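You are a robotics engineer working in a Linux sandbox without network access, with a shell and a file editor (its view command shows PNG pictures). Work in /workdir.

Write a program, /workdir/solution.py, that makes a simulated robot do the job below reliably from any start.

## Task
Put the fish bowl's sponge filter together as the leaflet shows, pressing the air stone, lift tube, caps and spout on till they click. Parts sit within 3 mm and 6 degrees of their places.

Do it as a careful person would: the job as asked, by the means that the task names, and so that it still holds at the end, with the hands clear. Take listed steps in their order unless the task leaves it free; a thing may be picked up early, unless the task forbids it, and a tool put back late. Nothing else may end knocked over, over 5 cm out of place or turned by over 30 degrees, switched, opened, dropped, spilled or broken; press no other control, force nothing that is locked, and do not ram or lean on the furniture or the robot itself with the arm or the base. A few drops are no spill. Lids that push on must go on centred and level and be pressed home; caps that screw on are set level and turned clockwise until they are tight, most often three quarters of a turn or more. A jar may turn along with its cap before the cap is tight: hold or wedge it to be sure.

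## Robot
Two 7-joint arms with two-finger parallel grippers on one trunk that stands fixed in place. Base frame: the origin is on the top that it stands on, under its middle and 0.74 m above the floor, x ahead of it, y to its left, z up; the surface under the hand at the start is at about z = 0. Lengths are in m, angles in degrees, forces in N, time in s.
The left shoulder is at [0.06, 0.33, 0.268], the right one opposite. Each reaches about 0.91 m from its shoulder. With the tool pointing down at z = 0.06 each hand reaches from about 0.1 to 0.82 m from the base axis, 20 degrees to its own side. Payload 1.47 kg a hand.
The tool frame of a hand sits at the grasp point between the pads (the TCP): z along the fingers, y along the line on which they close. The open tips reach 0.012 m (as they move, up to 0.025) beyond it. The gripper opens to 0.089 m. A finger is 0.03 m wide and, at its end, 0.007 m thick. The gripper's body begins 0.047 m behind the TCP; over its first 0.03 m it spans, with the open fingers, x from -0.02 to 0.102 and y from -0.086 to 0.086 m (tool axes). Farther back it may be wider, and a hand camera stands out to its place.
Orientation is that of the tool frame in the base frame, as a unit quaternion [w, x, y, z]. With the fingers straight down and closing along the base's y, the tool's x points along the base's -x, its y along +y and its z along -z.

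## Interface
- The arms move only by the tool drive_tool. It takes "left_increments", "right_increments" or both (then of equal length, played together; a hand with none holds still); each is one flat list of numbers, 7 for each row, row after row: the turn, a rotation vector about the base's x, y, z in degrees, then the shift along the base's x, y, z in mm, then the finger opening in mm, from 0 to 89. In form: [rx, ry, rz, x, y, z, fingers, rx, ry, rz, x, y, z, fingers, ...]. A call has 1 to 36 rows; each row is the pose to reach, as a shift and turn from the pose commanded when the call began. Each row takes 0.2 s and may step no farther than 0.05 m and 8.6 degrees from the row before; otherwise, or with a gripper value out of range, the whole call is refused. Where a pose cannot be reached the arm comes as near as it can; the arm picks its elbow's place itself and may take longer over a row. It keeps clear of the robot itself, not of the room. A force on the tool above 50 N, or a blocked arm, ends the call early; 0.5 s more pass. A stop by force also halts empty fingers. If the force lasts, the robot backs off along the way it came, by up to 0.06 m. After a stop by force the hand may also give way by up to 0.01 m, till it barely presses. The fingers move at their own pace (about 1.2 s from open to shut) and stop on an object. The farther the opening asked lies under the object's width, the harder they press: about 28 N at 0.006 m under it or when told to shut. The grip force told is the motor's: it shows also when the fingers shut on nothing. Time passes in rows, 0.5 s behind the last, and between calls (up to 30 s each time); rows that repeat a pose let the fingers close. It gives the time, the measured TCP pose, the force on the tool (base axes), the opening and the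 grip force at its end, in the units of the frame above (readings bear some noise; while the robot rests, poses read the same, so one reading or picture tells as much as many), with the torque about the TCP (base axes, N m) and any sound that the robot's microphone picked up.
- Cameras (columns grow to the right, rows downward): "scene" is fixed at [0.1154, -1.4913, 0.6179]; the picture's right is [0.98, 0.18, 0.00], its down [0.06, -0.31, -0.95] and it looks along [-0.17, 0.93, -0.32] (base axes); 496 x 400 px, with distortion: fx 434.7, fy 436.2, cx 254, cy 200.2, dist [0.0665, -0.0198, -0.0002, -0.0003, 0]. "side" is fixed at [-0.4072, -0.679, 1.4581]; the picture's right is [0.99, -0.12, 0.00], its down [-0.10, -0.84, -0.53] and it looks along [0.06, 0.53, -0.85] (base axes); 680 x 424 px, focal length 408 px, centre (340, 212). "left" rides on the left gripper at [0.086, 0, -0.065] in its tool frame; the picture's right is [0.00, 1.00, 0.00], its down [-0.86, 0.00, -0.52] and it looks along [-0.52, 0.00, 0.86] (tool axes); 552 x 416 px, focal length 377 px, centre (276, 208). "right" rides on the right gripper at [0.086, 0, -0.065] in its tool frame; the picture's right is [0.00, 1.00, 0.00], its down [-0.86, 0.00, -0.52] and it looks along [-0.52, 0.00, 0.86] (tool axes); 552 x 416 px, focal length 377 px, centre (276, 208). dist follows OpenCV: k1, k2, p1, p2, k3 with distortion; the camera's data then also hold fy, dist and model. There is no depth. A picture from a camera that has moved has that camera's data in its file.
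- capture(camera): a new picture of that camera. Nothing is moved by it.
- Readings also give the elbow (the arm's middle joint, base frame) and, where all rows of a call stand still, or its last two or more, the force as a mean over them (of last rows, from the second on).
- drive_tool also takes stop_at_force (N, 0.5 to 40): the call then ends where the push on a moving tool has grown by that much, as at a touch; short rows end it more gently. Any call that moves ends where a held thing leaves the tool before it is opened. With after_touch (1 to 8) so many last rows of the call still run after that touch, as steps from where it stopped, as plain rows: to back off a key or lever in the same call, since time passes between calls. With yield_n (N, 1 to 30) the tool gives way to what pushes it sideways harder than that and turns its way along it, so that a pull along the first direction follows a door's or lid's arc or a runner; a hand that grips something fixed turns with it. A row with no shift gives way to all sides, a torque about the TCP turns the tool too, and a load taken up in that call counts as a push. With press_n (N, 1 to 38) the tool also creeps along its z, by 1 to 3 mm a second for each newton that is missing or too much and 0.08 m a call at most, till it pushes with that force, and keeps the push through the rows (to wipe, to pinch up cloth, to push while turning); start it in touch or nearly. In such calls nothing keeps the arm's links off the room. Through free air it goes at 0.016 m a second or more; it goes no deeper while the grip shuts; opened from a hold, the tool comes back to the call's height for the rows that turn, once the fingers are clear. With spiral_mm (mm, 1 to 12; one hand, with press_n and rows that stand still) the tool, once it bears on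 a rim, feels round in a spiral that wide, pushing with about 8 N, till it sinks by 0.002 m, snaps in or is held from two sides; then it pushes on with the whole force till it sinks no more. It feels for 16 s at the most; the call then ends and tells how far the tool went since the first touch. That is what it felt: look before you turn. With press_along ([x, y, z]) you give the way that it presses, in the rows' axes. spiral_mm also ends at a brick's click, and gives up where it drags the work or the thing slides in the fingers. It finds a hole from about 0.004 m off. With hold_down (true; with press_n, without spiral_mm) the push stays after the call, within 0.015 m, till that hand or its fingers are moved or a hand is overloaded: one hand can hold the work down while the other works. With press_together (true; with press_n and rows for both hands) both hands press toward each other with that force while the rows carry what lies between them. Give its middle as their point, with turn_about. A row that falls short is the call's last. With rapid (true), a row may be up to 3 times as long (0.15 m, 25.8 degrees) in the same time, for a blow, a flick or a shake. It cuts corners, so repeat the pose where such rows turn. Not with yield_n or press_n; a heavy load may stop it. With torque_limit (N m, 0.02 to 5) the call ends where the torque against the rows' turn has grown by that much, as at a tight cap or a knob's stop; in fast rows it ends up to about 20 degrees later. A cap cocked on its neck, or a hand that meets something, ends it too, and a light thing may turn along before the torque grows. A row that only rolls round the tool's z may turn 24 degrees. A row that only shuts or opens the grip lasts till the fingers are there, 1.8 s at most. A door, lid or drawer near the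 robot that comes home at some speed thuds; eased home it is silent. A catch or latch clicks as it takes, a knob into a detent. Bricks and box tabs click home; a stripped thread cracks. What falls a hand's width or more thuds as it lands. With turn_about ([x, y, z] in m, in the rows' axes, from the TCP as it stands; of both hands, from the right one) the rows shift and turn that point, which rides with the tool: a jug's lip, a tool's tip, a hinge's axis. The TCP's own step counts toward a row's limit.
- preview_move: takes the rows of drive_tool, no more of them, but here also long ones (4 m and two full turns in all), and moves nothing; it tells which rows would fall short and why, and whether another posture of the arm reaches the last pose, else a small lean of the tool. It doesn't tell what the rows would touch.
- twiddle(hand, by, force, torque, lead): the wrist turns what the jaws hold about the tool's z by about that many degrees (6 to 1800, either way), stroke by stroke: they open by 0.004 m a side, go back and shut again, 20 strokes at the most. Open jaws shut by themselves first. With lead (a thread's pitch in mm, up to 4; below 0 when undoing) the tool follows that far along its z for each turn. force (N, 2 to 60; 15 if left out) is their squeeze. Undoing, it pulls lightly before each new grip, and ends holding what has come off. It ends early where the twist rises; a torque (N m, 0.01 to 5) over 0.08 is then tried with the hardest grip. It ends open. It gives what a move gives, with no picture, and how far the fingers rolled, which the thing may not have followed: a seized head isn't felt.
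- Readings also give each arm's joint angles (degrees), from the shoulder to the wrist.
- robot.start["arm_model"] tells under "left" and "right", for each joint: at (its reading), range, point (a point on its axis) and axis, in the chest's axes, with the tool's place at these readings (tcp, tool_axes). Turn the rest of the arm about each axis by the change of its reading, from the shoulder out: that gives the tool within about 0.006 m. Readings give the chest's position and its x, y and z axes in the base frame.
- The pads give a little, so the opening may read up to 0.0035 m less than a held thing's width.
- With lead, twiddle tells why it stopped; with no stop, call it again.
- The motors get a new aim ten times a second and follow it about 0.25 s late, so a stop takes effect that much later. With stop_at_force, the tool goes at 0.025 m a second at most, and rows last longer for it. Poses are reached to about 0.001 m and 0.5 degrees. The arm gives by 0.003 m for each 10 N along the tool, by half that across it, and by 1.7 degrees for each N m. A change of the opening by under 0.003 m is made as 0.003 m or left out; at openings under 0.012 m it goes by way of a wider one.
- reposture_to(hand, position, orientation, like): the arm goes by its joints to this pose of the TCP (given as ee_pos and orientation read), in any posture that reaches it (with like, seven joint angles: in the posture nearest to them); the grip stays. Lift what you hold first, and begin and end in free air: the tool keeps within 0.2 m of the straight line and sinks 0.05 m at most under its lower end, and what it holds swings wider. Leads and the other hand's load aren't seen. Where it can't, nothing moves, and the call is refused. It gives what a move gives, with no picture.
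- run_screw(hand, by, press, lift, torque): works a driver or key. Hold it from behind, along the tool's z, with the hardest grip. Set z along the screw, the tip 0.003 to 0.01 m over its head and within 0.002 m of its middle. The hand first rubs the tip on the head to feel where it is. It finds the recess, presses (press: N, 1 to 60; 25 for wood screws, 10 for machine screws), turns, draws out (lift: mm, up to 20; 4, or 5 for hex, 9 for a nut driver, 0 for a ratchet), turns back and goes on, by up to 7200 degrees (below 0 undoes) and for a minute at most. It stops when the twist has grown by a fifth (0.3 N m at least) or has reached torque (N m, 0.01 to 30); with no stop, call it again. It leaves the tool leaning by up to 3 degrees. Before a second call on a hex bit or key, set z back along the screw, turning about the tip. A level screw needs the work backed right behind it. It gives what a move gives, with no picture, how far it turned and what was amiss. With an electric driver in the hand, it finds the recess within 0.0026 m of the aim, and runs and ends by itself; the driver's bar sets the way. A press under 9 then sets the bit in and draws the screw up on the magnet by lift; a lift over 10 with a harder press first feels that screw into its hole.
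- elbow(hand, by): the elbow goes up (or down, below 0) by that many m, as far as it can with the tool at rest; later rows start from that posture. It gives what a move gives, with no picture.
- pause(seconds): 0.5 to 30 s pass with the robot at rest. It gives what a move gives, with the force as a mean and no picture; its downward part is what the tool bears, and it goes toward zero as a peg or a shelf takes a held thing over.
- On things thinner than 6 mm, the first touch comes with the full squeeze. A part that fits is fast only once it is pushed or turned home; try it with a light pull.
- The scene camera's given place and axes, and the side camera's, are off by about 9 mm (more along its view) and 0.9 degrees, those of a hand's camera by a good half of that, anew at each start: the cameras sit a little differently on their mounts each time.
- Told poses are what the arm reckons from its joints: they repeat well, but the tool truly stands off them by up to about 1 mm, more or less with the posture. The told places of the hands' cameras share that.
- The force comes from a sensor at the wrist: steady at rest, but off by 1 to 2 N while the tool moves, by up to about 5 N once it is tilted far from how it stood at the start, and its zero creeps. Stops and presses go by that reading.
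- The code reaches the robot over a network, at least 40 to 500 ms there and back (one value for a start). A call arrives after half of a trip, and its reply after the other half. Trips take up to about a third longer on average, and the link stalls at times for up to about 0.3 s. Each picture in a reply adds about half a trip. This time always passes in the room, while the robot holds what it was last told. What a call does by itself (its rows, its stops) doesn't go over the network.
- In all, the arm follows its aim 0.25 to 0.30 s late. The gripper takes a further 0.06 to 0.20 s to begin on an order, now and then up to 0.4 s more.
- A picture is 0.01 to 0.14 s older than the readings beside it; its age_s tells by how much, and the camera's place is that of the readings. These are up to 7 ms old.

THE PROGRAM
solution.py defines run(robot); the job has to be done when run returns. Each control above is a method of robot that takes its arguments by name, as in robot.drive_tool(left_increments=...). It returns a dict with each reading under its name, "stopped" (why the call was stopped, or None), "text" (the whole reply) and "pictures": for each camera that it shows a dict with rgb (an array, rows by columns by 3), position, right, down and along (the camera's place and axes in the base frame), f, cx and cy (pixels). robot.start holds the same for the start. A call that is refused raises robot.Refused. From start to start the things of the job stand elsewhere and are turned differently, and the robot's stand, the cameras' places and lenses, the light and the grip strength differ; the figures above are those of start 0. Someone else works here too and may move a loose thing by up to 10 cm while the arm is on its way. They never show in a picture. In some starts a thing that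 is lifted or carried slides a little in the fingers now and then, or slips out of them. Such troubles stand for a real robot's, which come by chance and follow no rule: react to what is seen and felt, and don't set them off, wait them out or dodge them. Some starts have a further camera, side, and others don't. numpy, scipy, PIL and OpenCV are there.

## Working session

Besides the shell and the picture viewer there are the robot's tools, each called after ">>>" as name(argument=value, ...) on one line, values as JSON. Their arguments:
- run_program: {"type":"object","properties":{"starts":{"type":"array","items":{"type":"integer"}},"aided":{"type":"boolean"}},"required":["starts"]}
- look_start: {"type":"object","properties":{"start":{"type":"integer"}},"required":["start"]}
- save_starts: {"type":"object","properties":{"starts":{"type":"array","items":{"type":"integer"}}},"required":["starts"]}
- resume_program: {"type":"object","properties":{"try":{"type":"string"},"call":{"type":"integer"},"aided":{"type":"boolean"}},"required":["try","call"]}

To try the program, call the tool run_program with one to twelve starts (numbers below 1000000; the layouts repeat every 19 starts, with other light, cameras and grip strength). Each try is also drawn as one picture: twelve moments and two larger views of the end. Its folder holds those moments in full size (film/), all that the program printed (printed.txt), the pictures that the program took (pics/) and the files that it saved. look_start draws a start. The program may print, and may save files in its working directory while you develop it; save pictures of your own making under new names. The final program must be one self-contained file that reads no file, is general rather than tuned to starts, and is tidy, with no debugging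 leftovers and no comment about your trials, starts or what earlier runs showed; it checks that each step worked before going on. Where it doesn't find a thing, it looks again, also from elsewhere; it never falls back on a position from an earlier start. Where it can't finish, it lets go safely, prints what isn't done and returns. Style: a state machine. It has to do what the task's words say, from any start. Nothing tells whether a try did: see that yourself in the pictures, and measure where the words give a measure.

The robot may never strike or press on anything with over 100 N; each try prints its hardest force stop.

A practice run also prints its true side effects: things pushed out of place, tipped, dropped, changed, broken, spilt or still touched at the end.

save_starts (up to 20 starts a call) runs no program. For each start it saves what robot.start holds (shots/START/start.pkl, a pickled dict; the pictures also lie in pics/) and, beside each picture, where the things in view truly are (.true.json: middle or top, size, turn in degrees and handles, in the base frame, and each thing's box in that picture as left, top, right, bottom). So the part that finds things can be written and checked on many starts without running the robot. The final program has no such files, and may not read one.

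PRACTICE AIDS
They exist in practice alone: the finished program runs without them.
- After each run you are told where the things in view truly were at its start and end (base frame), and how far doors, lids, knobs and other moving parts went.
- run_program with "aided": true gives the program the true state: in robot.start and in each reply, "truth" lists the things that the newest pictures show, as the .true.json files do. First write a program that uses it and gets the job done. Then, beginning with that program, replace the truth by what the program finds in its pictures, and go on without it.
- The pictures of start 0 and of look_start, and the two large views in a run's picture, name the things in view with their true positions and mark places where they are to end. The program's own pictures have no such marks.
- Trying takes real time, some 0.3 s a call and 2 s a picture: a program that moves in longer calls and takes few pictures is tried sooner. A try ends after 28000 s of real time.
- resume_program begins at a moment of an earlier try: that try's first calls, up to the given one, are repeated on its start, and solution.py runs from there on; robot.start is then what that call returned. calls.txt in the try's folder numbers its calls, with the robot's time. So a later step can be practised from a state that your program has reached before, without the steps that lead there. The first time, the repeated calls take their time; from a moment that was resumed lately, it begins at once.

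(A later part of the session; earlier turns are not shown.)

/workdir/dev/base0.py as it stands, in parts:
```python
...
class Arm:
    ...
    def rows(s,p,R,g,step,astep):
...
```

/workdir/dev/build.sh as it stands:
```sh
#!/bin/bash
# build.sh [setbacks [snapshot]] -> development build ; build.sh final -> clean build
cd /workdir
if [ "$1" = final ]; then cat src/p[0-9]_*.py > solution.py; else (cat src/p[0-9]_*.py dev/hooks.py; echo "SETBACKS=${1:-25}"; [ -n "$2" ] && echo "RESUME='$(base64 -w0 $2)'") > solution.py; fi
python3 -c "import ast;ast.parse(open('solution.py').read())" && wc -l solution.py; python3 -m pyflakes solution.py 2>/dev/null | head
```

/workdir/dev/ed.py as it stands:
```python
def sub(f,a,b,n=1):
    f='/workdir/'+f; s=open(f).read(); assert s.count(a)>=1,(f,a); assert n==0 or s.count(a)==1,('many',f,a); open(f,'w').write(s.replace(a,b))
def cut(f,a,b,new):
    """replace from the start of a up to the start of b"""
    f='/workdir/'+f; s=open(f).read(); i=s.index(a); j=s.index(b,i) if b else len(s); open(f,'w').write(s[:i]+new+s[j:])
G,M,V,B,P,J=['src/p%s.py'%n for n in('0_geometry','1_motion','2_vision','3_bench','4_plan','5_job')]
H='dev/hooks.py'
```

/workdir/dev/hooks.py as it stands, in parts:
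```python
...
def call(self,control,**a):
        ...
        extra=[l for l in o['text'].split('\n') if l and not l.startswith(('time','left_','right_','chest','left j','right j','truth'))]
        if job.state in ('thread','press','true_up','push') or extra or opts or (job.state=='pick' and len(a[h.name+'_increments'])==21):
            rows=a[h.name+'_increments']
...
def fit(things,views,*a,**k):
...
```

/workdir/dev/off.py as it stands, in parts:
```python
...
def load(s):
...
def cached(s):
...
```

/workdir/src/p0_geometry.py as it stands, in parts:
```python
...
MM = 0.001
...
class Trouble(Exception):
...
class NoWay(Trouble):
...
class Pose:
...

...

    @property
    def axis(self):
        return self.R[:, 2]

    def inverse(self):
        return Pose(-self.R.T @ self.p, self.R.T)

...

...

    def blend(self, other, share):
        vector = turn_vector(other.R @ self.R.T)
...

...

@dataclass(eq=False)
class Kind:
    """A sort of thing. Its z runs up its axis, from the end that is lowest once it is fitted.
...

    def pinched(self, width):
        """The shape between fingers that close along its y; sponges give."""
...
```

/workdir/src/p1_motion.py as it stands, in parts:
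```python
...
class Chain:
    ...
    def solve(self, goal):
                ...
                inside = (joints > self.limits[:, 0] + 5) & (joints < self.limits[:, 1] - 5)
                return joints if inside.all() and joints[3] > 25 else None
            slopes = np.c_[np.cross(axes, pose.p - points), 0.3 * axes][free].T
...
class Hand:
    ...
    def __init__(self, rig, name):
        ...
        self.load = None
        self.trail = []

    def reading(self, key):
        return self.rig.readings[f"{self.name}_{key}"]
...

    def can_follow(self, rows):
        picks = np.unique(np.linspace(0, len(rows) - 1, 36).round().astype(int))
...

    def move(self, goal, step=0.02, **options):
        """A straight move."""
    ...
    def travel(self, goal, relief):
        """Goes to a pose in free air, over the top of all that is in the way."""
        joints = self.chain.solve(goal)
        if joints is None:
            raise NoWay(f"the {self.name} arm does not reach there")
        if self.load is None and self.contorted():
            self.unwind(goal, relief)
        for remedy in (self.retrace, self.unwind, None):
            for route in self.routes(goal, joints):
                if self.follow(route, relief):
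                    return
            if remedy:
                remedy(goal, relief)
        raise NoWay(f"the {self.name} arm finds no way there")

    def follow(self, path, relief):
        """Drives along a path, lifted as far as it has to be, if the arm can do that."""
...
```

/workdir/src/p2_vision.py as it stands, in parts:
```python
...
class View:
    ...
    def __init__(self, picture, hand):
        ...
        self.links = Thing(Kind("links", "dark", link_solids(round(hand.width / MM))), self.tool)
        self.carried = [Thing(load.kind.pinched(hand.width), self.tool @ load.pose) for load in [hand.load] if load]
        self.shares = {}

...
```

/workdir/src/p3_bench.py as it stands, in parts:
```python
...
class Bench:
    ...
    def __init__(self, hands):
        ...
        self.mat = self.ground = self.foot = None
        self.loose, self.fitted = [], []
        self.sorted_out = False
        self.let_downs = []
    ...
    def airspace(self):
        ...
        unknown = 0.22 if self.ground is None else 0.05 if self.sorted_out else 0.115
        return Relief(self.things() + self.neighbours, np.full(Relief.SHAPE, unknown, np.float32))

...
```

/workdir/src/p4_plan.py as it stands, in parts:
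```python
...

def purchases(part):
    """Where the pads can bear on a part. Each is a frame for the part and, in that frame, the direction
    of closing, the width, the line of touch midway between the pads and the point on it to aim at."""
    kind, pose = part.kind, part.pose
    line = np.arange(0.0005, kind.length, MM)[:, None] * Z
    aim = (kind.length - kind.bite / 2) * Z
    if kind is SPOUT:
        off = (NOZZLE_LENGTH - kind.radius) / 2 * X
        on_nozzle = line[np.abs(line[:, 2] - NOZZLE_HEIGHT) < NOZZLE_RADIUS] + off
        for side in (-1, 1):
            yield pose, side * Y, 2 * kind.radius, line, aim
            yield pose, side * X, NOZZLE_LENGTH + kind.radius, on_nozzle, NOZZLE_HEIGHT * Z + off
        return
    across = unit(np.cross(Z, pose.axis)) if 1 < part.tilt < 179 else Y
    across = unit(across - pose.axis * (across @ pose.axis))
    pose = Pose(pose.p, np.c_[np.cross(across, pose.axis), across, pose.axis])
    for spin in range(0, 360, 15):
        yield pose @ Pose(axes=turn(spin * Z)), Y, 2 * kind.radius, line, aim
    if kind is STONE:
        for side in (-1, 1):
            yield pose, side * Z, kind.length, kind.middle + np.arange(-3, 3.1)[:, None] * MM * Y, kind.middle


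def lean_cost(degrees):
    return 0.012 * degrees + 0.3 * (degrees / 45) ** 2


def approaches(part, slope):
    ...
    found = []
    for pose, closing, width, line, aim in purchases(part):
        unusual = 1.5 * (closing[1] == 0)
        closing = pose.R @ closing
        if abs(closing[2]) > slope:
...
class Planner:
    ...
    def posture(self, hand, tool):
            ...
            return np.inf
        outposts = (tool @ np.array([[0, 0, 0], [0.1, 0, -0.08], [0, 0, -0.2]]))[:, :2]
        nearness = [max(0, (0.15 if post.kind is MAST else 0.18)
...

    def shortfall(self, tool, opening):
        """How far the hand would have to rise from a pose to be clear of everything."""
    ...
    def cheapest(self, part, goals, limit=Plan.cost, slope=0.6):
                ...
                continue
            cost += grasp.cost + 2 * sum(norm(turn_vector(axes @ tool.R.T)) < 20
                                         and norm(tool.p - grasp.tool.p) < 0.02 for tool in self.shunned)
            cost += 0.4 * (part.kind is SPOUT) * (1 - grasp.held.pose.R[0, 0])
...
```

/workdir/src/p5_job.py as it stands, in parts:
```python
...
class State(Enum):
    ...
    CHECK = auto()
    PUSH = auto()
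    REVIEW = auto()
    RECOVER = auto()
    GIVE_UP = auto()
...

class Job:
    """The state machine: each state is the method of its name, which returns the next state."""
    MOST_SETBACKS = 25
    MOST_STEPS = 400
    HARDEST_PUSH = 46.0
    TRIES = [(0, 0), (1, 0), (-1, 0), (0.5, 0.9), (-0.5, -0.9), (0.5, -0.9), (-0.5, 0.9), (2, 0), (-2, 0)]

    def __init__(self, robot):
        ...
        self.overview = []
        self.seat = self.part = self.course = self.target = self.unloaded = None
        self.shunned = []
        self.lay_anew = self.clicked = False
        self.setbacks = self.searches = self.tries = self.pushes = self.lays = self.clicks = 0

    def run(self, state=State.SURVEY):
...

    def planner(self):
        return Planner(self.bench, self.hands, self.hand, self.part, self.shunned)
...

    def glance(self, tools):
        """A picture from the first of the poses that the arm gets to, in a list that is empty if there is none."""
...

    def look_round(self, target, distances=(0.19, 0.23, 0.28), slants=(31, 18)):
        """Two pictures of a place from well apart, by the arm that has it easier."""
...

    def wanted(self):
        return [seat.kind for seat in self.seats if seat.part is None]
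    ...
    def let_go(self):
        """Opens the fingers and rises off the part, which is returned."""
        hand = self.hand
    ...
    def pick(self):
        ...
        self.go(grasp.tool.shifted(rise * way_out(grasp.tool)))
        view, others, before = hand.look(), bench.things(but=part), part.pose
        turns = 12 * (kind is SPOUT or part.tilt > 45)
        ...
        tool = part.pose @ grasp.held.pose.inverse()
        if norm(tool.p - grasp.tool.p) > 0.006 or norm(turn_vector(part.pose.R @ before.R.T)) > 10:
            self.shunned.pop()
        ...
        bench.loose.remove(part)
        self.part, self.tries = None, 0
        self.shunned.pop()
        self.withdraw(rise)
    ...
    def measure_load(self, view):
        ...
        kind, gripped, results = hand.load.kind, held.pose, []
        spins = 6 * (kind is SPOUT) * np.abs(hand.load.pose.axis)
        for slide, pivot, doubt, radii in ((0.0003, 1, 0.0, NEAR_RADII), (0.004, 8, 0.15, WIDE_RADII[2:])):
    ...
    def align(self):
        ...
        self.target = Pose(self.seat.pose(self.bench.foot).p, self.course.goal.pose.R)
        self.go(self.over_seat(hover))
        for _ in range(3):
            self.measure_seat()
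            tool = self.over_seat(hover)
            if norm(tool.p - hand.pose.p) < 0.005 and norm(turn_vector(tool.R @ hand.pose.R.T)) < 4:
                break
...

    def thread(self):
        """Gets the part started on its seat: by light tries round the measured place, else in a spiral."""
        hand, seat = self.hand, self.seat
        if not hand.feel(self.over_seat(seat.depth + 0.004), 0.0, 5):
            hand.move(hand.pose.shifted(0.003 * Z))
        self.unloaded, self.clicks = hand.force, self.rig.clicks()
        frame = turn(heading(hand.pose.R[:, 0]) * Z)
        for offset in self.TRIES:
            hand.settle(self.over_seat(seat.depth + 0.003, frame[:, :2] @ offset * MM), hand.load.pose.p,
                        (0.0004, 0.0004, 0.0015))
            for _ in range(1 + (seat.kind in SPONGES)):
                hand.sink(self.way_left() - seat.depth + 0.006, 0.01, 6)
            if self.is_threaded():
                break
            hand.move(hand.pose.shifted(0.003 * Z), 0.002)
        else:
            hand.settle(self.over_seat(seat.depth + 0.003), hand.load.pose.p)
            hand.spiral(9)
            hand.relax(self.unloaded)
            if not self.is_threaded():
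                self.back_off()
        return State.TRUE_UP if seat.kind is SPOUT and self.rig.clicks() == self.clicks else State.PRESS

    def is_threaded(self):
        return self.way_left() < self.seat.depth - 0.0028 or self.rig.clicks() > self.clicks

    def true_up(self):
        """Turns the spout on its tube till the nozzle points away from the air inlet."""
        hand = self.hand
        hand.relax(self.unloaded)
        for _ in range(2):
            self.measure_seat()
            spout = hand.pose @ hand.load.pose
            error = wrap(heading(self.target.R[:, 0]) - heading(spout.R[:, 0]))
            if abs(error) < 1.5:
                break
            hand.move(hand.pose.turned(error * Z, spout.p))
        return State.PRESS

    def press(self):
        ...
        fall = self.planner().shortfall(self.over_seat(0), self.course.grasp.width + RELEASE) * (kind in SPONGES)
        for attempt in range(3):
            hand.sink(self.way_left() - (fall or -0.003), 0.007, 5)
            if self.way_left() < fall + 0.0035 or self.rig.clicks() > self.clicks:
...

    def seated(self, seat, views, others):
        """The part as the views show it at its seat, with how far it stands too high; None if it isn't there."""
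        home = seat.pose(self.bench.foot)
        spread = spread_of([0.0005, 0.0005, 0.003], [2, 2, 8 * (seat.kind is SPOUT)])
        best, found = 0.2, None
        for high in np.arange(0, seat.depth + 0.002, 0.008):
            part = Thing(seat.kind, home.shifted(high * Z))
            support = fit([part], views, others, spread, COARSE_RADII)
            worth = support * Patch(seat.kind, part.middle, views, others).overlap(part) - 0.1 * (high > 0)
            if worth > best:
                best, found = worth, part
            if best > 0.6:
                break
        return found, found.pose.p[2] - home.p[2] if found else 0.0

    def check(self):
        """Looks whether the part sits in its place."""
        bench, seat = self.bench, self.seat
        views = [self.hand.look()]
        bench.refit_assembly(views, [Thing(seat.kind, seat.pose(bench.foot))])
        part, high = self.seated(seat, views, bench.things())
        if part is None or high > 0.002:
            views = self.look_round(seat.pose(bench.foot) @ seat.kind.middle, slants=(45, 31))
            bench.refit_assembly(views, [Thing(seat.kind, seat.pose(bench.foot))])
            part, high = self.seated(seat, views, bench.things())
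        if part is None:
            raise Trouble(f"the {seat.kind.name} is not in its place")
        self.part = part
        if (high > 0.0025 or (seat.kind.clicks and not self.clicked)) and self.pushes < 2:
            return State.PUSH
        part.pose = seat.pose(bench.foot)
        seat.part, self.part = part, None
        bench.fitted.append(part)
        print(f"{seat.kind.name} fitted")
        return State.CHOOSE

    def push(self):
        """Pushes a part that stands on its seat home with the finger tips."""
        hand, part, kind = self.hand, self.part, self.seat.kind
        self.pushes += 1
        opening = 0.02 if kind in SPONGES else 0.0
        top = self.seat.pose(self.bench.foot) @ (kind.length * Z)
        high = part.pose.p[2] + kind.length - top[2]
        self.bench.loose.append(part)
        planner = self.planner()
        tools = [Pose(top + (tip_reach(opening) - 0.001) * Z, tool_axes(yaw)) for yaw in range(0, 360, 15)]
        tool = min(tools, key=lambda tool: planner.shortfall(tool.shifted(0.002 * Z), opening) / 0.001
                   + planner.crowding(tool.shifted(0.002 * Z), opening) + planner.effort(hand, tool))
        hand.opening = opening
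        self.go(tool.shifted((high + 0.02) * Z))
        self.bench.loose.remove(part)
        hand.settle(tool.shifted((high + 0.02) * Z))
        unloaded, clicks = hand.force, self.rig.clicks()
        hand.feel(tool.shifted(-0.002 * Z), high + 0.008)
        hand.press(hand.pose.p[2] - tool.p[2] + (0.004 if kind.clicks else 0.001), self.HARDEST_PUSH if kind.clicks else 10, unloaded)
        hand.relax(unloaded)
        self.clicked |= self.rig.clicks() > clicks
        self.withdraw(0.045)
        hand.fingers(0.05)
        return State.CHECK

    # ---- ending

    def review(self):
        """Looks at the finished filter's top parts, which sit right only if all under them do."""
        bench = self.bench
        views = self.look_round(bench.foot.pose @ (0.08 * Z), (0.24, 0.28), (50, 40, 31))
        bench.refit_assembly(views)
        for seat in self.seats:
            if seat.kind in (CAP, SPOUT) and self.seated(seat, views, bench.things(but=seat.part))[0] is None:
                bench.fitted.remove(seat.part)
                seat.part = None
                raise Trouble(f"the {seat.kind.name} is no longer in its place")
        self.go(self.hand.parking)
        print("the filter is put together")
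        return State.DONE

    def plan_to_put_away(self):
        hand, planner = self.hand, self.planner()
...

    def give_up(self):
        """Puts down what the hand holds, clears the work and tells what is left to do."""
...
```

>>> resume_program(try="021_start0", call=509, aided=true)

```text
start 0: the program ran to its end; ended at 1053 s after 15 calls; force stops 0; side effects: none; picture: runs/023_start0/film.png
truly, at the start (base frame, m): strainer tube middle [0.365, 0.13, 0.055], turned -90.0 degrees; coarse filter sponge middle [0.265, 0.26, 0.025], turned -8.0 degrees; fine filter sponge middle [0.435, -0.252, 0.016], turned -29.0 degrees; strainer tube middle [0.305, 0.13, 0.055], turned -90.0 degrees; coarse filter sponge middle [0.19, 0.21, 0.022], turned -113.0 degrees; fine filter sponge middle [0.182, 0.002, 0.02], turned 103.0 degrees; lift tube middle [0.365, -0.08, 0.058], turned -90.0 degrees; filter spout middle [0.169, -0.091, 0.011], turned -115.0 degrees; strainer cap middle [0.328, 0.297, 0.016], turned 123.0 degrees; strainer cap middle [0.248, -0.149, 0.016], turned -167.0 degrees; filter leaflet middle [0.549, 0.078, 0.133], turned -88.0 degrees; filter foot middle [0.336, 0.025, 0.028], turned -90.0 degrees; candle cup middle [0.39, 0.345, 0.026], turned -90.0 degrees; beige work board middle [0.31, 0.025, 0.014], turned -90.0 degrees; candle cup middle [0.31, 0.345, 0.026], turned -90.0 degrees; drip dish middle [0.4, 0.42, 0.016], turned -90.0 degrees
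truly, at the end (base frame, m): strainer tube middle [0.331, -0.008, 0.061], turned -9.0 degrees; coarse filter sponge middle [0.331, -0.009, 0.051], turned -26.0 degrees; fine filter sponge middle [0.331, -0.009, 0.082], turned -41.0 degrees; strainer tube middle [0.325, 0.059, 0.061], turned 49.0 degrees; coarse filter sponge middle [0.325, 0.059, 0.051], turned -23.0 degrees; fine filter sponge middle [0.325, 0.059, 0.082], turned 170.0 degrees; lift tube middle [0.329, 0.025, 0.082], turned 105.0 degrees; filter spout middle [0.32, 0.025, 0.137], turned -90.0 degrees; strainer cap middle [0.331, -0.008, 0.105], turned 126.0 degrees; strainer cap middle [0.325, 0.059, 0.105], turned 93.0 degrees; filter foot middle [0.335, 0.026, 0.028], turned -85.0 degrees; beige work board middle [0.31, 0.025, 0.014], turned -90.0 degrees; filter leaflet middle [0.549, 0.078, 0.133], turned -88.0 degrees; candle cup middle [0.31, 0.345, 0.026], turned -90.0 degrees; candle cup middle [0.39, 0.345, 0.026], turned -90.0 degrees; candle cup middle [0.23, 0.345, 0.026], turned -90.0 degrees
before [('filter spout', [0.32, 0.028, 0.137], -104.0), ('filter foot', [0.335, 0.026, 0.028], -90.0)]
0.0428 [-0.16, -0.16, -0.01] [0.7, 0.0, 0.9]
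0.0428 [-0.14, 0.1, 0.0] [-1.2, 0.0, 1.8] None None
k [('filter spout', [0.321, 0.027, 0.138], -102.0), ('filter foot', [0.333, 0.025, 0.028], -88.0)]
0.0428 [-0.15, -0.02, -0.05] [0.0, -2.0, 1.0] None None
k [('filter spout', [0.321, 0.027, 0.138], -99.0), ('filter foot', [0.334, 0.025, 0.028], -87.0)]
0.0428 [-0.21, -0.1, -0.07] [0.3, 0.0, 1.1] None None
k [('filter spout', [0.321, 0.026, 0.138], -96.0), ('filter foot', [0.335, 0.026, 0.028], -86.0)]
0.0428 [-0.12, -0.05, -0.07] [0.1, -1.8, 0.8] None None
k [('filter spout', [0.321, 0.026, 0.138], -93.0), ('filter foot', [0.334, 0.026, 0.028], -85.0)]
0.0428 [-0.09, -0.18, -0.11] [0.9, -0.9, 1.3] None None
k [('filter spout', [0.321, 0.025, 0.137], -90.0), ('filter foot', [0.335, 0.026, 0.028], -85.0)]
after [('filter spout', [0.32, 0.025, 0.137], -90.0), ('filter foot', [0.335, 0.026, 0.028], -85.0)]
```

```bash
cd /workdir; cat dev/v2.py | head -40; grep -h "preview" runs/021_start2/log.txt | sort | uniq -c | sort -rn | head -8 | cut -c1-220; grep -h -i "posture" runs/022_start2/printed.txt | cut -c1-400 | sed 's/[0-9.-]\+/N/g' | sort | uniq -c | sort -rn | head; nproc; free -g | head -2
```

```text
exec(open('/workdir/dev/off.py').read())
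NAMES={'air stone':STONE,'lift tube':LIFT,'strainer tube':STRAINER,'coarse filter sponge':COARSE,'fine filter sponge':FINE,'strainer cap':CAP,'filter spout':SPOUT}
ALL=[STONE,LIFT,STRAINER,STRAINER,COARSE,COARSE,FINE,FINE,CAP,CAP,SPOUT]
def tmid(t): return (t.corners@t.pose.R).max(0)/2@t.pose.R.T+(t.corners@t.pose.R).min(0)/2@t.pose.R.T
def bench_for(L,H,log=print):
    sh=[types.SimpleNamespace(chain=types.SimpleNamespace(shoulder=np.array([.06,y,.268]))) for y in(.33,-.33)]
    b=Bench(sh); V=[e['v'] for e in L if e['tag']=='survey']; T=L[0]['all']; t0=time.time()
    b.find_furniture(V); b.find_foot(V); ft=np.array([t for t in T if t['name']=='filter foot'][0]['centre'])-[.006,0,.019]
    out=[]
    for n,h in H.items():
        F=[e['v'] for e in L if e['tag']=='foot' and e['hand']==n]
        if h.tint is None: h.tint=F[-1].board_tint(b.board)
        f=resting(FOOT,turn(heading(b.foot.pose.R[:,0])*Z),b.foot.middle,b.ground)
        sup=fit([f],F,[],spread_of([.02,.02,0],[0,0,5]),(45,45,32,22,14,14,9,5,3,2,2),calibrate=True); h.calibrated=True
        d=h.told_mount.inverse()@h.mount; out.append(f'{n[0]} {sup:.2f} e{((f.pose.p-ft)[:2]/MM).round(1)} d{(d.p/MM).round()}')
        if n=='right': b.foot=f
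    b.find_furniture(V)
    lf=[t for e in L for t in e['truth'] if t['name']=='filter leaflet']; p=b.leaflets[0].pose
    if 0: log('board',((b.board.pose.p-ft+[.02,0,.009])[:2]/MM).round(),'mat %.3f'%(b.floor[1].pose.p[1]-ft[1]),'leaf',((p@[.0965,0,0]-lf[0]['centre'])[:2]/MM).round() if lf else '',round(heading(p.R[:,0])-(lf[0]['yaw']+90 if lf else 0),1),*out)
    log(*out,end=' '); return b,V,T
if __name__=='__main__':
  for s in map(int,sys.argv[1:]) if sys.argv[1:] else STARTS:
    L,H=load(s); t0=time.time(); print(s,end=' '); b,V,T=bench_for(L,H); b.find_loose(V,ALL); o=[]
    for th in b.loose:
        c=[t for t in T if NAMES.get(t['name']) is th.kind]; t=min(c,key=lambda t:norm(t['centre']-tmid(th))) if c else None
        e=norm(t['centre']-tmid(th))/MM if t else 99; tl=angle(th.pose.axis,Z)
        if e>6 or th.worth<.55: o.append('%s w%.2f e%.0f t%.0f/%s'%(th.kind.name,th.worth,e,tl,t and t['tilt']))
    print(len(b.loose),'%.0fs'%(time.time()-t0),o)
     25       preview (row 11: the arm would meet the other arm; short by 0.014 m and 0.0 degrees; no clear posture reaches the last pose from here; it does with 
     11       preview (row 11: the arm would meet the other arm; short by 0.012 m and 0.0 degrees; no clear posture reaches the last pose from here; it does with 
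      8       preview (row 11: the arm would meet the other arm; short by 0.007 m and 0.0 degrees; no clear posture reaches the last pose from here; it does with 
      7       preview (row 11: the arm would meet the other arm; short by 0.013 m and 0.0 degrees; no clear posture reaches the last pose from here; it does with 
      7       preview (row 11: the arm would meet the other arm; short by 0.008 m and 0.0 degrees; no clear posture reaches the last pose from here; it does with 
      7       preview (row 10: the arm would meet the other arm; short by 0.023 m and 0.0 degrees; no clear posture reaches the last pose from here; it does with 
      6       preview (row 11: the arm would meet the other arm; short by 0.008 m and 1.0 degrees; no clear posture reaches the last pose from here; it does with 
      5       preview (row 12: the arm would meet the other arm; short by 0.021 m and 0.0 degrees; no clear posture reaches the last pose from here; it does with 
2
               total        used        free      shared  buff/cache   available
Mem:               3           0           3           0           0           3
```

```bash
cd /workdir; cat > /tmp/e1.py <<'E'
exec(open('/workdir/dev/ed.py').read())
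# ---- motion
cut(M,'    def can_follow(self, rows):','    def move(self, goal','''    def preview(self, rows):
        """What the robot foresees for the rows."""
        picks = np.unique(np.linspace(0, len(rows) - 1, 36).round().astype(int))
        try:
            return self.rig.call("preview_move", **self.increments([rows[k] for k in picks], self.pose))["text"]
        except Trouble:
            return "they fall short"

    def can_follow(self, rows):
        return "fall short" not in self.preview(rows)

''')
cut(M,'''        joints = self.chain.solve(goal)
        if joints is None:
            raise NoWay''','    def follow(self, path','''        joints = self.chain.solve(goal)
        if joints is not None:
            if self.load is None and self.contorted():
                self.unwind(goal, relief)
            for remedy in (self.retrace, self.unwind, None):
                if any(self.follow(route, relief) for route in self.routes(goal, joints)):
                    return
                if remedy is None or "no clear posture" in self.preview([goal]):
                    break
                remedy(goal, relief)
        self.barred.append(goal)
        raise NoWay(f"the {self.name} arm finds no way there")

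''')
sub(M,"        self.trail = []\n\n    def reading","        self.trail, self.barred = [], []\n\n    def reading")
sub(M,"inside.all() and joints[3] > 25 else","inside.all() and 25 < joints[3] < 168 else")
sub(G,'''    def blend(self, other, share):''','''    def is_near(self, other, distance, degrees):
        return norm(self.p - other.p) < distance and norm(turn_vector(self.R @ other.R.T)) < degrees

    def blend(self, other, share):''')
# ---- planner
cut(P,'        outposts = (tool','    def shortfall','''        body = tool @ body_skin()[::5]
        nearness = [max(0.0, 0.1 - np.linalg.norm((body - post.pose.p)[:, :2], axis=1).min())
                    for post in self.bench.posts]
        other_shoulder = hand.chain.shoulder * [1, -1, 1] + [0, 0.06 * hand.side, 0.015]
        nearness.append(max(0.0, 0.1 - np.linalg.norm(body - other_shoulder, axis=1).min()))
        if max(nearness) > 0.022:
            return np.inf
        refusals = sum(tool.is_near(Pose(level(pose.p) + tool.p * Z, pose.R), 0.03, 20) for pose in hand.barred)
        return hand.chain.strain(joints) + sum(nearness) / 0.012 + 3 * refusals

''')
sub(P,'''2 * sum(norm(turn_vector(axes @ tool.R.T)) < 20
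                                         and norm(tool.p - grasp.tool.p) < 0.02 for tool in self.shunned)''','''2 * sum(grasp.tool.is_near(tool, 0.02, 20) for tool in self.shunned)''')
# ---- job
sub(J,"    PUSH = auto()\n","    PUSH = auto()\n    TWIST = auto()\n")
sub(J,'''class Job:
''','''class Hunch:
    """Where a seat may lie beside its measured place. Each try that misses makes a patch less likely."""
    OFFSETS = np.stack(np.mgrid[-20:21, -20:21], -1) * 0.0002

    def __init__(self):
        self.odds = (1 + ((self.OFFSETS / [0.0022, 0.0018]) ** 2).sum(-1)) ** -3

    def best(self):
        return self.OFFSETS.reshape(-1, 2)[cv2.GaussianBlur(self.odds, (0, 0), 2.5).argmax()]

    def missed(self, offset):
        self.odds *= 1 - 0.85 * np.exp(-(np.linalg.norm(self.OFFSETS - offset, axis=-1) / 0.00075) ** 4)


class Job:
''')
sub(J,'''    MOST_SETBACKS = 25
    MOST_STEPS = 400
    HARDEST_PUSH = 46.0
    TRIES = [(0, 0), (1, 0), (-1, 0), (0.5, 0.9), (-0.5, -0.9), (0.5, -0.9), (-0.5, 0.9), (2, 0), (-2, 0)]
''','''    MOST_SETBACKS = 40
    MOST_STEPS = 600
    HARDEST_PUSH = 46.0
''')
sub(J,'''        self.seat = self.part = self.course = self.target = self.unloaded = None
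        self.shunned = []
        self.lay_anew = self.clicked = False
        self.setbacks = self.searches = self.tries = self.pushes = self.lays = self.clicks = 0
''','''        self.seat = self.part = self.course = self.target = self.unloaded = self.hunch = None
        self.shunned, self.flaws = [], []
        self.lay_anew = self.at_seat = False
        self.setbacks = self.searches = self.tries = self.pushes = self.twists = self.lays = self.clicks = 0
''')
sub(J,'''    def planner(self):''','''    @property
    def clicked(self):
        return self.rig.clicks() > self.clicks

    def planner(self):''')
cut(J,'    def look_round(self','    def wanted(self','''    def view_pairs(self, target, distances, slants):
        """The arm that has it easier to see a place from two sides, with its first and its second poses."""
        planner, pairs = self.planner(), []
        for hand in [self.hand] + [hand for hand in self.hands if hand is not self.hand and not self.hand.load]:
            options = planner.viewpoints(hand, target, range(10 * (self.setbacks % 3), 360, 30), slants, distances)
            facing = lean_and_yaw(hand.pose.R)[1] + 180
            pairs += [(a[0] + b[0] + max(0, 110 - abs(wrap(a[1] - b[1]))) / 25 + 2.5 * (hand is not self.hand)
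                       + (abs(wrap(a[1] - facing)) + abs(wrap(a[1] - b[1]))) / 600, hand, a[2], b[2])
                      for a, b in itertools.product(options, repeat=2)]
            if pairs and min(pair[0] for pair in pairs) < 2.5:
                break
        pairs.sort(key=lambda pair: pair[0])
        hand = pairs[0][1] if pairs else self.hand
        return hand, [list(dict.fromkeys(pair[k] for pair in pairs if pair[1] is hand)) for k in (2, 3)]

    def look_round(self, target, distances=(0.19, 0.23, 0.28), slants=(31, 18)):
        """Two pictures of a place from well apart."""
        for farther in (0, 0.04, 0.08):
            hand, choices = self.view_pairs(target, np.add(distances, farther), slants)
            self.use(hand)
            views = [view for tools in choices for view in self.glance(tools)]
            if len(views) == 2:
                return views
        raise Trouble("no camera gets a view of that place")

''')
sub(J,'''        """Opens the fingers and rises off the part, which is returned."""''','''        """Opens the fingers. Returns the part where it then is."""''')
sub(J,'''        if norm(tool.p - grasp.tool.p) > 0.006 or norm(turn_vector(part.pose.R @ before.R.T)) > 10:''','''        if not tool.is_near(grasp.tool, 0.006, 10):''')
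sub(J,'''        view, others, before = hand.look(), bench.things(but=part), part.pose''','''        view, others = hand.look(), bench.things(but=part)''')
sub(J,"        self.part, self.tries = None, 0\n","        self.part, self.tries, self.hunch = None, 0, Hunch()\n")
sub(J,"        spins = 6 * (kind is SPOUT) * np.abs(hand.load.pose.axis)","        spins = 6 * (kind is SPOUT and abs(hand.load.pose.R[1, 1]) > 0.7) * np.abs(hand.load.pose.axis)")
sub(J,'''            if norm(tool.p - hand.pose.p) < 0.005 and norm(turn_vector(tool.R @ hand.pose.R.T)) < 4:''','''            if hand.pose.is_near(tool, 0.005, 4):''')
sub(J,'''        self.go(self.over_seat(hover))
''','''        self.go(self.over_seat(hover))
        self.at_seat, self.clicks, self.pushes = True, self.rig.clicks(), 0
''')
cut(J,'    def thread(self):','    def true_up(self)','''    def thread(self):
        """Gets the part started on its seat: by light tries round the measured place, at last in a spiral."""
        hand, seat = self.hand, self.seat
        if not hand.feel(self.over_seat(seat.depth + 0.004), 0.0, 5):
            hand.move(hand.pose.shifted(0.003 * Z))
        self.unloaded = hand.force
        if not any(self.try_on() for _ in range(6 if seat.kind in SPONGES else 12)):
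            if self.tries >= 2 and seat.kind not in SPONGES:
                hand.settle(self.over_seat(seat.depth + 0.003), hand.load.pose.p)
                hand.spiral(9)
                hand.relax(self.unloaded)
            if not self.is_threaded():
                self.back_off()
        return State.TRUE_UP if seat.kind is SPOUT and not self.clicked else State.PRESS

    def try_on(self):
        """Lowers the part at the likeliest spot, and lifts it again if it doesn't go on there."""
        hand, depth, soft = self.hand, self.seat.depth, self.seat.kind in SPONGES
        frame = turn(heading(hand.pose.R[:, 0]) * Z)[:, :2]
        hand.settle(self.over_seat(depth + 0.003, frame @ self.hunch.best()), hand.load.pose.p, (0.0004, 0.0004, 0.0015))
        hand.sink(self.way_left() - depth + 0.006, 0.01, 3.5 if soft else 6)
        if soft and self.is_firm():
            hand.sink(self.way_left() - depth + 0.008, 0.01, 6)
        if self.is_threaded():
            return True
        self.hunch.missed((hand.pose @ hand.load.pose.p - self.target.p) @ frame)
        if soft:
            hand.load.pose = hand.load.pose.shifted(max(0.0, depth - 0.001 - self.way_left()) * hand.pose.R[2])
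        hand.move(hand.pose.shifted(0.003 * Z), 0.002)
        return False

    def is_firm(self):
        """A sponge stops giving between the fingers once the tube is in it."""
        return self.hand.width > self.course.grasp.width - 0.005

    def is_threaded(self):
        return self.clicked or (self.way_left() < self.seat.depth - 0.0028 and self.is_firm())

''')
cut(J,'        for attempt in range(3):\n            hand.sink(self.way_left() - (fall','    def seated(self','''        for force in (5, 10, 15) if kind in SPONGES else (5, 6, 9):
            hand.sink(self.way_left() - (fall or -0.003), 0.007, force)
            if self.way_left() < fall + 0.0035 or self.clicked:
                break
            if force == 6 and kind in TUBES:
                hand.spiral(9)
            hand.relax(self.unloaded)
        if kind.clicks and self.way_left() < 0.006 and not self.clicked:
            hand.press(self.way_left() + 0.005, self.HARDEST_PUSH, self.unloaded)
        hand.relax(self.unloaded)
        if not self.clicked and self.way_left() > (self.seat.depth - 0.009 if kind in SPONGES else 0.004):
            self.back_off()
        self.let_go()
        self.withdraw(0.03 + kind.bite)
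        return State.CHECK

''')
cut(J,'    def seated(self','    def push(self)','''    def seated(self, seat, views, others):
        """The part as the views show it on its seat; None if it isn't there."""
        home = seat.pose(self.bench.foot)
        spread = spread_of([0.0005, 0.0005, 0.003], [2, 2, 8 * (seat.kind is SPOUT)])
        best, found = 0.2, None
        for high in np.arange(0, seat.depth + 0.004, 0.008):
            part = Thing(seat.kind, home.shifted(high * Z))
            support = fit([part], views, others, spread, COARSE_RADII)
            worth = support * Patch(seat.kind, part.middle, views, others).overlap(part) - 0.1 * (high > 0)
            if worth > best:
                best, found = worth, part
            if best > 0.6:
                break
        return found

    def errors(self, part):
        """How far a part stands above its place, and by how much a spout has to be turned."""
        home = self.seat.pose(self.bench.foot)
        askew = wrap(heading(home.R[:, 0]) - heading(part.pose.R[:, 0])) * (part.kind is SPOUT)
        return part.pose.p[2] - home.p[2], askew

    def check(self):
        """Looks whether the part sits in its place: from where the hand is and, in doubt, from round it."""
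        bench, seat = self.bench, self.seat
        self.at_seat = False
        for closer in (False, True):
            middle = seat.pose(bench.foot) @ seat.kind.middle
            views = self.look_round(middle, slants=(45, 31)) if closer else [self.hand.look()]
            bench.refit_assembly(views, [Thing(seat.kind, seat.pose(bench.foot))])
            part = self.part = self.seated(seat, views, bench.things())
            if part and np.less(np.abs(self.errors(part)), (0.002, 3)).all():
                break
        if part is None:
            raise Trouble(f"the {seat.kind.name} is not in its place")
        high, askew = self.errors(part)
        unpressed = high > 0.0025 or (seat.kind.clicks and not self.clicked)
        if unpressed and self.pushes < 2:
            return State.PUSH
        if high > 0.004 and not self.clicked and self.lays < 4:
            self.lays += 1
            bench.loose.append(part)
            return State.PLAN
        if abs(askew) > 3 and self.twists < 4:
            return State.TWIST
        if unpressed or abs(askew) > 6:
            self.flaws.append(f"the {seat.kind.name} may not sit right")
        part.pose = seat.pose(bench.foot)
        seat.part, self.part = part, None
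        bench.fitted.append(part)
        print(f"{seat.kind.name} fitted")
        return State.CHOOSE

    def hover_over_part(self, tool):
        """Goes to a pose over the part that is on its seat but isn't counted as fitted yet."""
        self.at_seat = True
        self.hand.travel(tool, Relief([self.part], self.bench.airspace().heights))
        self.hand.settle(tool)

''')
cut(J,'    def push(self)','    # ---- ending','''    def push(self):
        """Pushes a part that stands on its seat home with the finger tips."""
        hand, kind, high = self.hand, self.seat.kind, self.errors(self.part)[0]
        self.pushes += 1
        opening = 0.02 if kind in SPONGES else 0.0
        top = self.seat.pose(self.bench.foot) @ (kind.length * Z)
        planner = self.planner()
        tools = [Pose(top + (tip_reach(opening) - 0.001) * Z, tool_axes(yaw)) for yaw in range(0, 360, 15)]
        tool = min(tools, key=lambda tool: planner.shortfall(tool.shifted(0.002 * Z), opening) / 0.001
                   + planner.crowding(tool.shifted(0.002 * Z), opening) + planner.effort(hand, tool))
        hand.opening = opening
        self.hover_over_part(tool.shifted((high + 0.02) * Z))
        unloaded = hand.force
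        hand.feel(tool.shifted(-0.002 * Z), high + 0.008)
        beyond, most = (0.004, self.HARDEST_PUSH) if kind.clicks else (0.001, 12)
        hand.press(hand.pose.p[2] - tool.p[2] + beyond, most, unloaded)
        hand.relax(unloaded)
        self.withdraw(0.045)
        hand.fingers(0.05)
        return State.CHECK

    def twist(self):
        """Takes the spout again where it sits and turns its nozzle straight."""
        self.twists += 1
        self.use(self.course.hand)
        hand, grasp, askew = self.hand, self.course.grasp, self.errors(self.part)[1]
        home = self.seat.pose(self.bench.foot)
        tool = home.turned(-askew * Z, home.p) @ grasp.held.pose.inverse()
        hand.opening = grasp.width + RELEASE
        self.hover_over_part(tool.shifted(0.04 * Z))
        if hand.feel(tool, 0.004):
            hand.settle(tool)
            hand.fingers(grasp.width - SPOUT.squeeze)
            hand.drive([hand.pose.turned(share * askew * Z, home.p) for share in np.linspace(0, 1.2, 12)])
            hand.fingers(grasp.width + RELEASE)
        self.withdraw(0.05)
        return State.CHECK

''')
sub(J,"bench.things(but=seat.part))[0] is None:","bench.things(but=seat.part)) is None:")
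sub(J,'''        print("the filter is put together")''','''        print("; ".join(self.flaws) or "the filter is put together")''')
cut(J,'    def plan_to_put_away(self)','    def give_up(self)','''    def replan(self, goals, limit):
        """A new plan for the part as it is held now. Tells whether there is one."""
        hand = self.hand
        grasp = replace(self.course.grasp, held=Thing(hand.load.kind, hand.load.pose))
        course = self.planner().placing(hand, grasp, goals, limit)
        if course.hand:
            self.course = course
        return course.hand is not None

    def plan_to_put_away(self):
        if not self.replan(self.planner().rest_goals(self.hand.load.kind), 30):
            raise Trouble(f"there is no room to put the {self.hand.load.kind.name} down")

    def recover(self):
        """After a setback: tries again with the part in the hand, puts it down, or looks at everything anew."""
        hand, bench = self.hand, self.bench
        self.part = None
        if hand.load and self.at_seat and self.clicked:
            self.let_go()
        if hand.load is None:
            if self.at_seat:
                hand.move(hand.pose.shifted(0.04 * way_out(hand.pose)), 0.008)
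            return State.CHECK if self.at_seat else State.SURVEY
        self.measure_load(hand.look())
        self.tries += 1
        if self.course.goal.seat and self.tries < 4:
            if not bench.refit_assembly([hand.look()]):
                bench.find_assembly(self.look_round(bench.foot.middle, (0.3, 0.34)))
            planner = self.planner()
            goals = [self.course.goal] if self.at_seat else []
            if goals or self.replan(planner.seat_goals(self.seat), 8):
                return State.ALIGN
        self.at_seat = False
        self.plan_to_put_away()
        return State.SET_DOWN

''')
E
python3 /tmp/e1.py && dev/build.sh
```

```text
2303 solution.py
```

```bash
cd /workdir; cat > /tmp/e2.py <<'E'
exec(open('/workdir/dev/ed.py').read())
sub(J,'''            planner = self.planner()
            goals = [self.course.goal] if self.at_seat else []
            if goals or self.replan(planner.seat_goals(self.seat), 8):
''','''            if self.replan(self.planner().seat_goals(self.seat), 10):
''')
cut(J,'    def hover_over_part(self','    def push(self)','')
sub(J,'''        self.hover_over_part(tool.shifted((high + 0.02) * Z))
''','''        self.hover(tool.shifted((high + 0.02) * Z))
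''')
sub(J,'''        self.hover_over_part(tool.shifted(0.04 * Z))
''','''        self.hover(tool.shifted(0.04 * Z))
''')
sub(J,'''    def glance(self, tools):''','''    def hover(self, tool):
        self.go(tool)
        self.hand.settle(tool)

    def glance(self, tools):''')
sub(J,'''        self.at_seat = False
        for closer in''','''        self.at_seat = False
        bench.pending = [Thing(seat.kind, seat.pose(bench.foot).shifted(seat.depth * Z))]
        for closer in''')
sub(J,'''        if unpressed and self.pushes < 2:
            return State.PUSH
''','''        if unpressed and self.pushes < 2:
            return State.PUSH
''')
sub(J,"        self.pushes += 1\n","        self.pushes, self.at_seat = self.pushes + 1, True\n")
sub(J,"        self.twists += 1\n","        self.twists, self.at_seat = self.twists + 1, True\n")
sub(J,'''        seat.part, self.part = part, None
''','''        seat.part, self.part, bench.pending = part, None, []
''')
sub(B,"        self.loose, self.fitted = [], []\n","        self.loose, self.pending, self.fitted = [], [], []\n")
sub(B,"Relief(self.things() + self.neighbours, np.full","Relief(self.things() + self.pending + self.neighbours, np.full")
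sub(H,"if job.state in ('thread','press','true_up','push')","if job.state in ('thread','press','true_up','push','twist')")
E
python3 /tmp/e2.py && dev/build.sh; sed -n 1,200p dev/off.py | grep -n "def cached" -A14
cat > dev/p2.py <<'E'
# Monte Carlo: random lies of a part, is there a plan?
exec(open('/workdir/dev/v2.py').read().split("if __name__")[0])
st=pickle.load(open(sorted(glob.glob('/workdir/shots/*/start.pkl'))[0],'rb'))
seed=int(sys.argv[1]); N=int(sys.argv[2]); rng=np.random.default_rng(seed); only=sys.argv[3:] 
fails=[]; tot=0
for n in range(N):
    s=int(rng.choice(STARTS)); L,H,b=cached(s); b.pending=[]; rig=Rig(types.SimpleNamespace(start=st)); hands=[Hand(rig,'right'),Hand(rig,'left')]; b.sorted_out=True
    for g in b.loose: b.settle(g)
    seats=leaflet_steps(); k=int(rng.integers(len(seats)))
    while only and seats[k].kind.name.split()[-1] not in only: k=int(rng.integers(len(seats)))
    for seat in seats[:k+1]:
        part=min([t for t in b.loose if t.kind is seat.kind],key=lambda t:norm(t.middle-seat.pose(b.foot).p)); b.loose.remove(part)
        if seat is not seats[k]: part.pose=seat.pose(b.foot); b.fitted.append(part)
    kind=seat.kind; rel=b.relief()
    while True:
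        place=np.array([rng.uniform(.12,.47),rng.uniform(-.33,.33),0]); yaw=turn(rng.uniform(0,360)*Z)
        lie=rng.choice(['up','down','side']) if kind.stands else 'side'
        axes=yaw@(np.eye(3) if lie=='up' or(lie=='down' and kind in SPONGES) else turn(180*X) if lie=='down' else turn(90*Y)@turn((rng.choice([-1,1])*SPOUT_ROLL if kind is SPOUT else 0)*Z))
        part=resting(kind,axes,place,b.ground); sk=part.pose@kind_skin(kind)
        if rel.gap(sk,0.0)>-0.0005 and abs(b.ground.heights[Relief.cells(part.middle)]-sk[:,2].min())<.001: break
    b.loose.append(part); t0=time.time(); chain=[]; act=hands[0]; p0=part.middle.copy(); ax=heading(part.pose.axis); pose0=part.pose
    near=next((m for m in (0.002,0.004,0.008,0.014,0.022,0.04) if rel.gap(sk,m)<-0.002),1)
    who=min(b.things()+b.neighbours,key=lambda t:Relief([t]).gap(sk,near) ).kind.name if near<1 else ''
    if near<1 and b.ground.gap(sk,near)<-.002: who+='/edge'
    for it in range(4):
        try: p=Planner(b,hands,act,part).plan(seat)
        except Trouble as e: chain.append('FAIL'); break
        chain.append('%.1f'%p.cost+('S' if p.goal.seat else '')); part.pose=p.goal.pose; act=p.hand
        if p.goal.seat: break
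    tot+=1
    if chain[-1][-1]!='S' or len(chain)>3 or float(chain[0].strip('S'))>12: print(n,'s%d'%s,kind.name,lie,p0.round(3),'ax %.0f'%ax,'near',near,who,chain,'%.0fs'%(time.time()-t0),flush=True)
    if chain[-1][-1]!='S': fails.append((s,k,pose0.p,pose0.R))
print('fails',len(fails),'of',tot); pickle.dump(fails,open(f'/tmp/fails{seed}.pk','wb'))
E
export OMP_NUM_THREADS=1; (timeout 550 python3 dev/p2.py 1 70 > /tmp/mc1.txt 2>&1 &  timeout 550 python3 dev/p2.py 2 70 > /tmp/mc2.txt 2>&1; wait); cat /tmp/mc1.txt /tmp/mc2.txt
```

```text
2300 solution.py
27:def cached(s):
28-    c=pickle.load(open('/workdir/data/benches.pk','rb'))[s]; L,H=load(s); up=lambda ts:[Thing(KINDS[n],Pose(p,R)) for n,p,R in ts]
29-    b=Bench([types.SimpleNamespace(chain=types.SimpleNamespace(shoulder=np.array([.06,y,.268]))) for y in(.33,-.33)])
30-    for k in('floor','leaflets','neighbours','holders','loose'): setattr(b,k,up(c[k]))
31-    b.foot=up(c['foot'])[0]; b.board,b.mat=b.floor; b.ground=Relief(b.floor)
32-    for n,h in H.items(): h.mount=Pose(*c['H'][n][:2]); h.tint=c['H'][n][2]; h.calibrated=True
33-    return L,H,b
9 s3 cap down [0.421 0.249 0.007] ax 80 near 0.022 other leaflet ['17.4', '4.8', '0.9S'] 19s
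34 s4 spout side [ 0.128 -0.252  0.013] ax 130 near 0.022 arm base ['FAIL'] 7s
35 s1 spout down [ 0.211 -0.156  0.014] ax 14 near 0.04 spout/edge ['FAIL'] 10s
39 s7 coarse sponge side [0.149 0.282 0.023] ax -136 near 0.008 arm base ['FAIL'] 12s
40 s1 lift tube side [ 0.283 -0.269  0.019] ax -133 near 0.004 lift tube ['FAIL'] 2s
42 s7 spout side [0.143 0.307 0.013] ax -128 near 0.002 arm base ['FAIL'] 7s
fails 5 of 70
16 s7 spout side [ 0.141 -0.192  0.013] ax -157 near 1  ['12.9', '5.7S'] 18s
18 s17 cap side [0.423 0.194 0.022] ax 19 near 0.008 cap ['FAIL'] 7s
22 s0 spout up [0.135 0.253 0.014] ax 0 near 0.04 arm base ['FAIL'] 9s
34 s9 strainer tube side [0.291 0.258 0.019] ax 88 near 0.008 coarse sponge ['FAIL'] 2s
36 s3 spout side [ 0.335 -0.143  0.022] ax -10 near 0.002 spout ['12.3', '7.3S'] 13s
40 s15 spout down [0.206 0.065 0.023] ax 67 near 0.022 spout ['FAIL'] 9s
fails 4 of 70
```

```bash
cd /workdir; cat > /tmp/e3.py <<'E'
exec(open('/workdir/dev/ed.py').read())
cut(P,'def purchases(part):','def lean_cost','''def purchases(part):
    """Where the pads can bear on a part. Each has a cost, a frame for the part and, in that frame, the direction
    of closing, the width, the line of touch midway between the pads and the point on it to aim at."""
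    kind, pose, lying = part.kind, part.pose, 60 < part.tilt < 120
    line = np.arange(0.0005, kind.length, MM)[:, None] * Z
    aim = (kind.length - kind.bite / 2) * Z
    if kind is SPOUT:
        off = (NOZZLE_LENGTH - kind.radius) / 2 * X
        on_nozzle = line[np.abs(line[:, 2] - NOZZLE_HEIGHT) < NOZZLE_RADIUS] + off
        for side in (-1, 1):
            yield 0, pose, side * Y, 2 * kind.radius, line, aim
            yield 1.5, pose, side * X, NOZZLE_LENGTH + kind.radius, on_nozzle, NOZZLE_HEIGHT * Z + off
    else:
        across = unit(np.cross(Z, pose.axis)) if 1 < part.tilt < 179 else Y
        across = unit(across - pose.axis * (across @ pose.axis))
        pose = Pose(pose.p, np.c_[np.cross(across, pose.axis), across, pose.axis])
        for spin in range(0, 360, 15):
            yield 0, pose @ Pose(axes=turn(spin * Z)), Y, 2 * kind.radius, line, aim
        for side, share in itertools.product((-1, 1), (0.25, 0.5) if lying and kind is not CAP else ()):
            yield 2, pose, side * Y, 2 * kind.radius, line, share * kind.length * Z
    if lying and kind not in TUBES:
        chord = np.arange(-0.6, 0.61, MM / kind.radius)[:, None] * kind.radius * pose.R.T @ Z
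        for side in (-1, 1):
            yield 1.5, pose, side * Z, kind.length, kind.middle + np.cross(chord, Z), kind.middle


''')
sub(P,"chord = np.arange(-0.6, 0.61, MM / kind.radius)[:, None] * kind.radius * pose.R.T @ Z","chord = np.arange(-0.6 * kind.radius, 0.61 * kind.radius, MM)[:, None] * np.cross(pose.R[2], Z)")
sub(P,"kind.middle + np.cross(chord, Z), kind.middle","kind.middle + chord, kind.middle")
sub(P,'''    for pose, closing, width, line, aim in purchases(part):
        unusual = 1.5 * (closing[1] == 0)
''','''    for unusual, pose, closing, width, line, aim in purchases(part):
''')
cut(G,'    def pinched(self, width):','@dataclass(eq=False)\nclass Thing','''    def pinched(self, width, closing):
        """The shape between fingers that close along one of its axes; sponges give."""
        if self not in SPONGES:
            return self
        scale = np.where(np.abs(closing) > 0.7, np.minimum(1, (width + MM) / np.ptp(self.corners, axis=0)), 1)
        shift = self.middle * (1 - scale)
        return replace(self, solids=[Solid(solid.corners * scale + shift) for solid in self.solids],
                       rims=[rim * scale + shift for rim in self.rims])


''')
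sub(V,"        self.carried = [Thing(load.kind.pinched(hand.width), self.tool @ load.pose) for load in [hand.load] if load]\n",
"        self.carried = [Thing(load.kind.pinched(hand.width, load.pose.R[1]), self.tool @ load.pose)\n                        for load in [hand.load] if load]\n")
E
python3 /tmp/e3.py && dev/build.sh
cat > dev/p3.py <<'E'
# replay failures of p2
exec(open('/workdir/dev/v2.py').read().split("if __name__")[0])
st=pickle.load(open(sorted(glob.glob('/workdir/shots/*/start.pkl'))[0],'rb'))
def setup(s,k,p,R):
    L,H,b=cached(s); b.pending=[]; rig=Rig(types.SimpleNamespace(start=st)); hands=[Hand(rig,'right'),Hand(rig,'left')]; b.sorted_out=True
    for g in b.loose: b.settle(g)
    seats=leaflet_steps()
    for seat in seats[:k+1]:
        part=min([t for t in b.loose if t.kind is seat.kind],key=lambda t:norm(t.middle-seat.pose(b.foot).p)); b.loose.remove(part)
        if seat is not seats[k]: part.pose=seat.pose(b.foot); b.fitted.append(part)
    part=Thing(seat.kind,Pose(p,R)); b.loose.append(part); return b,hands,part,seat
if __name__=='__main__':
  for seed in sys.argv[1:]:
    for f in pickle.load(open(f'/tmp/fails{seed}.pk','rb')):
        b,hands,part,seat=setup(*f); act=hands[0]; chain=[]; t0=time.time(); d='s%d %s %s tilt %.0f ax %.0f'%(f[0],part.kind.name,part.middle.round(3),part.tilt,heading(part.pose.axis))
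        for it in range(4):
            pl=Planner(b,hands,act,part)
            try: p=pl.plan(seat)
            except Trouble as e:
                gs=[g for g in (pl.grasp(part.kind,pose,axes,*t) for c,pose,axes,*t in approaches(part,.6)) if g]
                ok=[(g,h) for g in gs for h in hands if np.isfinite(pl.effort(h,g.tool))]
                chain.append('FAIL grasps %d reachable %d'%(len(gs),len(ok))+' %s'%sorted({(round(g.width/MM),round(lean(g.tool)),round(pl.effort(h,g.tool),1)) for g,h in ok})[:8]); break
            chain.append('%.1f'%p.cost+('S' if p.goal.seat else '')+' w%.0f l%.0f'%(p.grasp.width/MM,lean(p.grasp.tool))); part.pose=p.goal.pose; act=p.hand
            if p.goal.seat: break
        print(d,chain,'%.0fs'%(time.time()-t0),flush=True)
E
export OMP_NUM_THREADS=1; (python3 dev/p3.py 1 > /tmp/mc1.txt 2>&1 &  python3 dev/p3.py 2 > /tmp/mc2.txt 2>&1; wait); cat /tmp/mc1.txt /tmp/mc2.txt
```

```text
2304 solution.py
s4 spout [ 0.128 -0.252  0.013] tilt 90 ax 130 ['12.2 w28 l27', '6.2 w43 l56', '0.9S w26 l10'] 16s
s1 spout [ 0.211 -0.156  0.014] tilt 180 ax 14 ['FAIL grasps 36 reachable 27 [(26, 0, 0.0), (26, 10, 0.0), (26, 10, np.float64(1.4)), (26, 20, 0.0), (26, 20, np.float64(3.5)), (26, 30, 0.0), (26, 30, np.float64(1.3)), (26, 40, np.float64(1.5))]'] 8s
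s7 coarse sponge [0.149 0.282 0.023] tilt 90 ax -136 ['7.4 w31 l25', '3.7S w45 l45'] 14s
s1 lift tube [ 0.283 -0.269  0.019] tilt 90 ax -133 ['8.8 w18 l20', '4.4S w18 l45'] 5s
s7 spout [0.143 0.307 0.013] tilt 90 ax -128 ['12.0 w28 l23', '6.6S w43 l56'] 19s
s17 cap [0.423 0.194 0.022] tilt 90 ax 19 ['FAIL grasps 0 reachable 0 []'] 6s
s0 spout [0.135 0.253 0.014] tilt 0 ax 0 ['FAIL grasps 5 reachable 1 [(43, 50, np.float64(4.2))]'] 7s
s9 strainer tube [0.291 0.258 0.019] tilt 90 ax 88 ['7.9 w14 l0', '4.3S w14 l45'] 4s
s15 spout [0.206 0.065 0.023] tilt 180 ax 67 ['FAIL grasps 33 reachable 28 [(26, 0, np.float64(0.0)), (26, 10, 0.0), (26, 10, np.float64(0.9)), (26, 20, 0.0), (26, 20, np.float64(1.2)), (43, 0, np.float64(0.1)), (43, 10, 0.0), (43, 10, np.float64(2.0))]'] 8s
```

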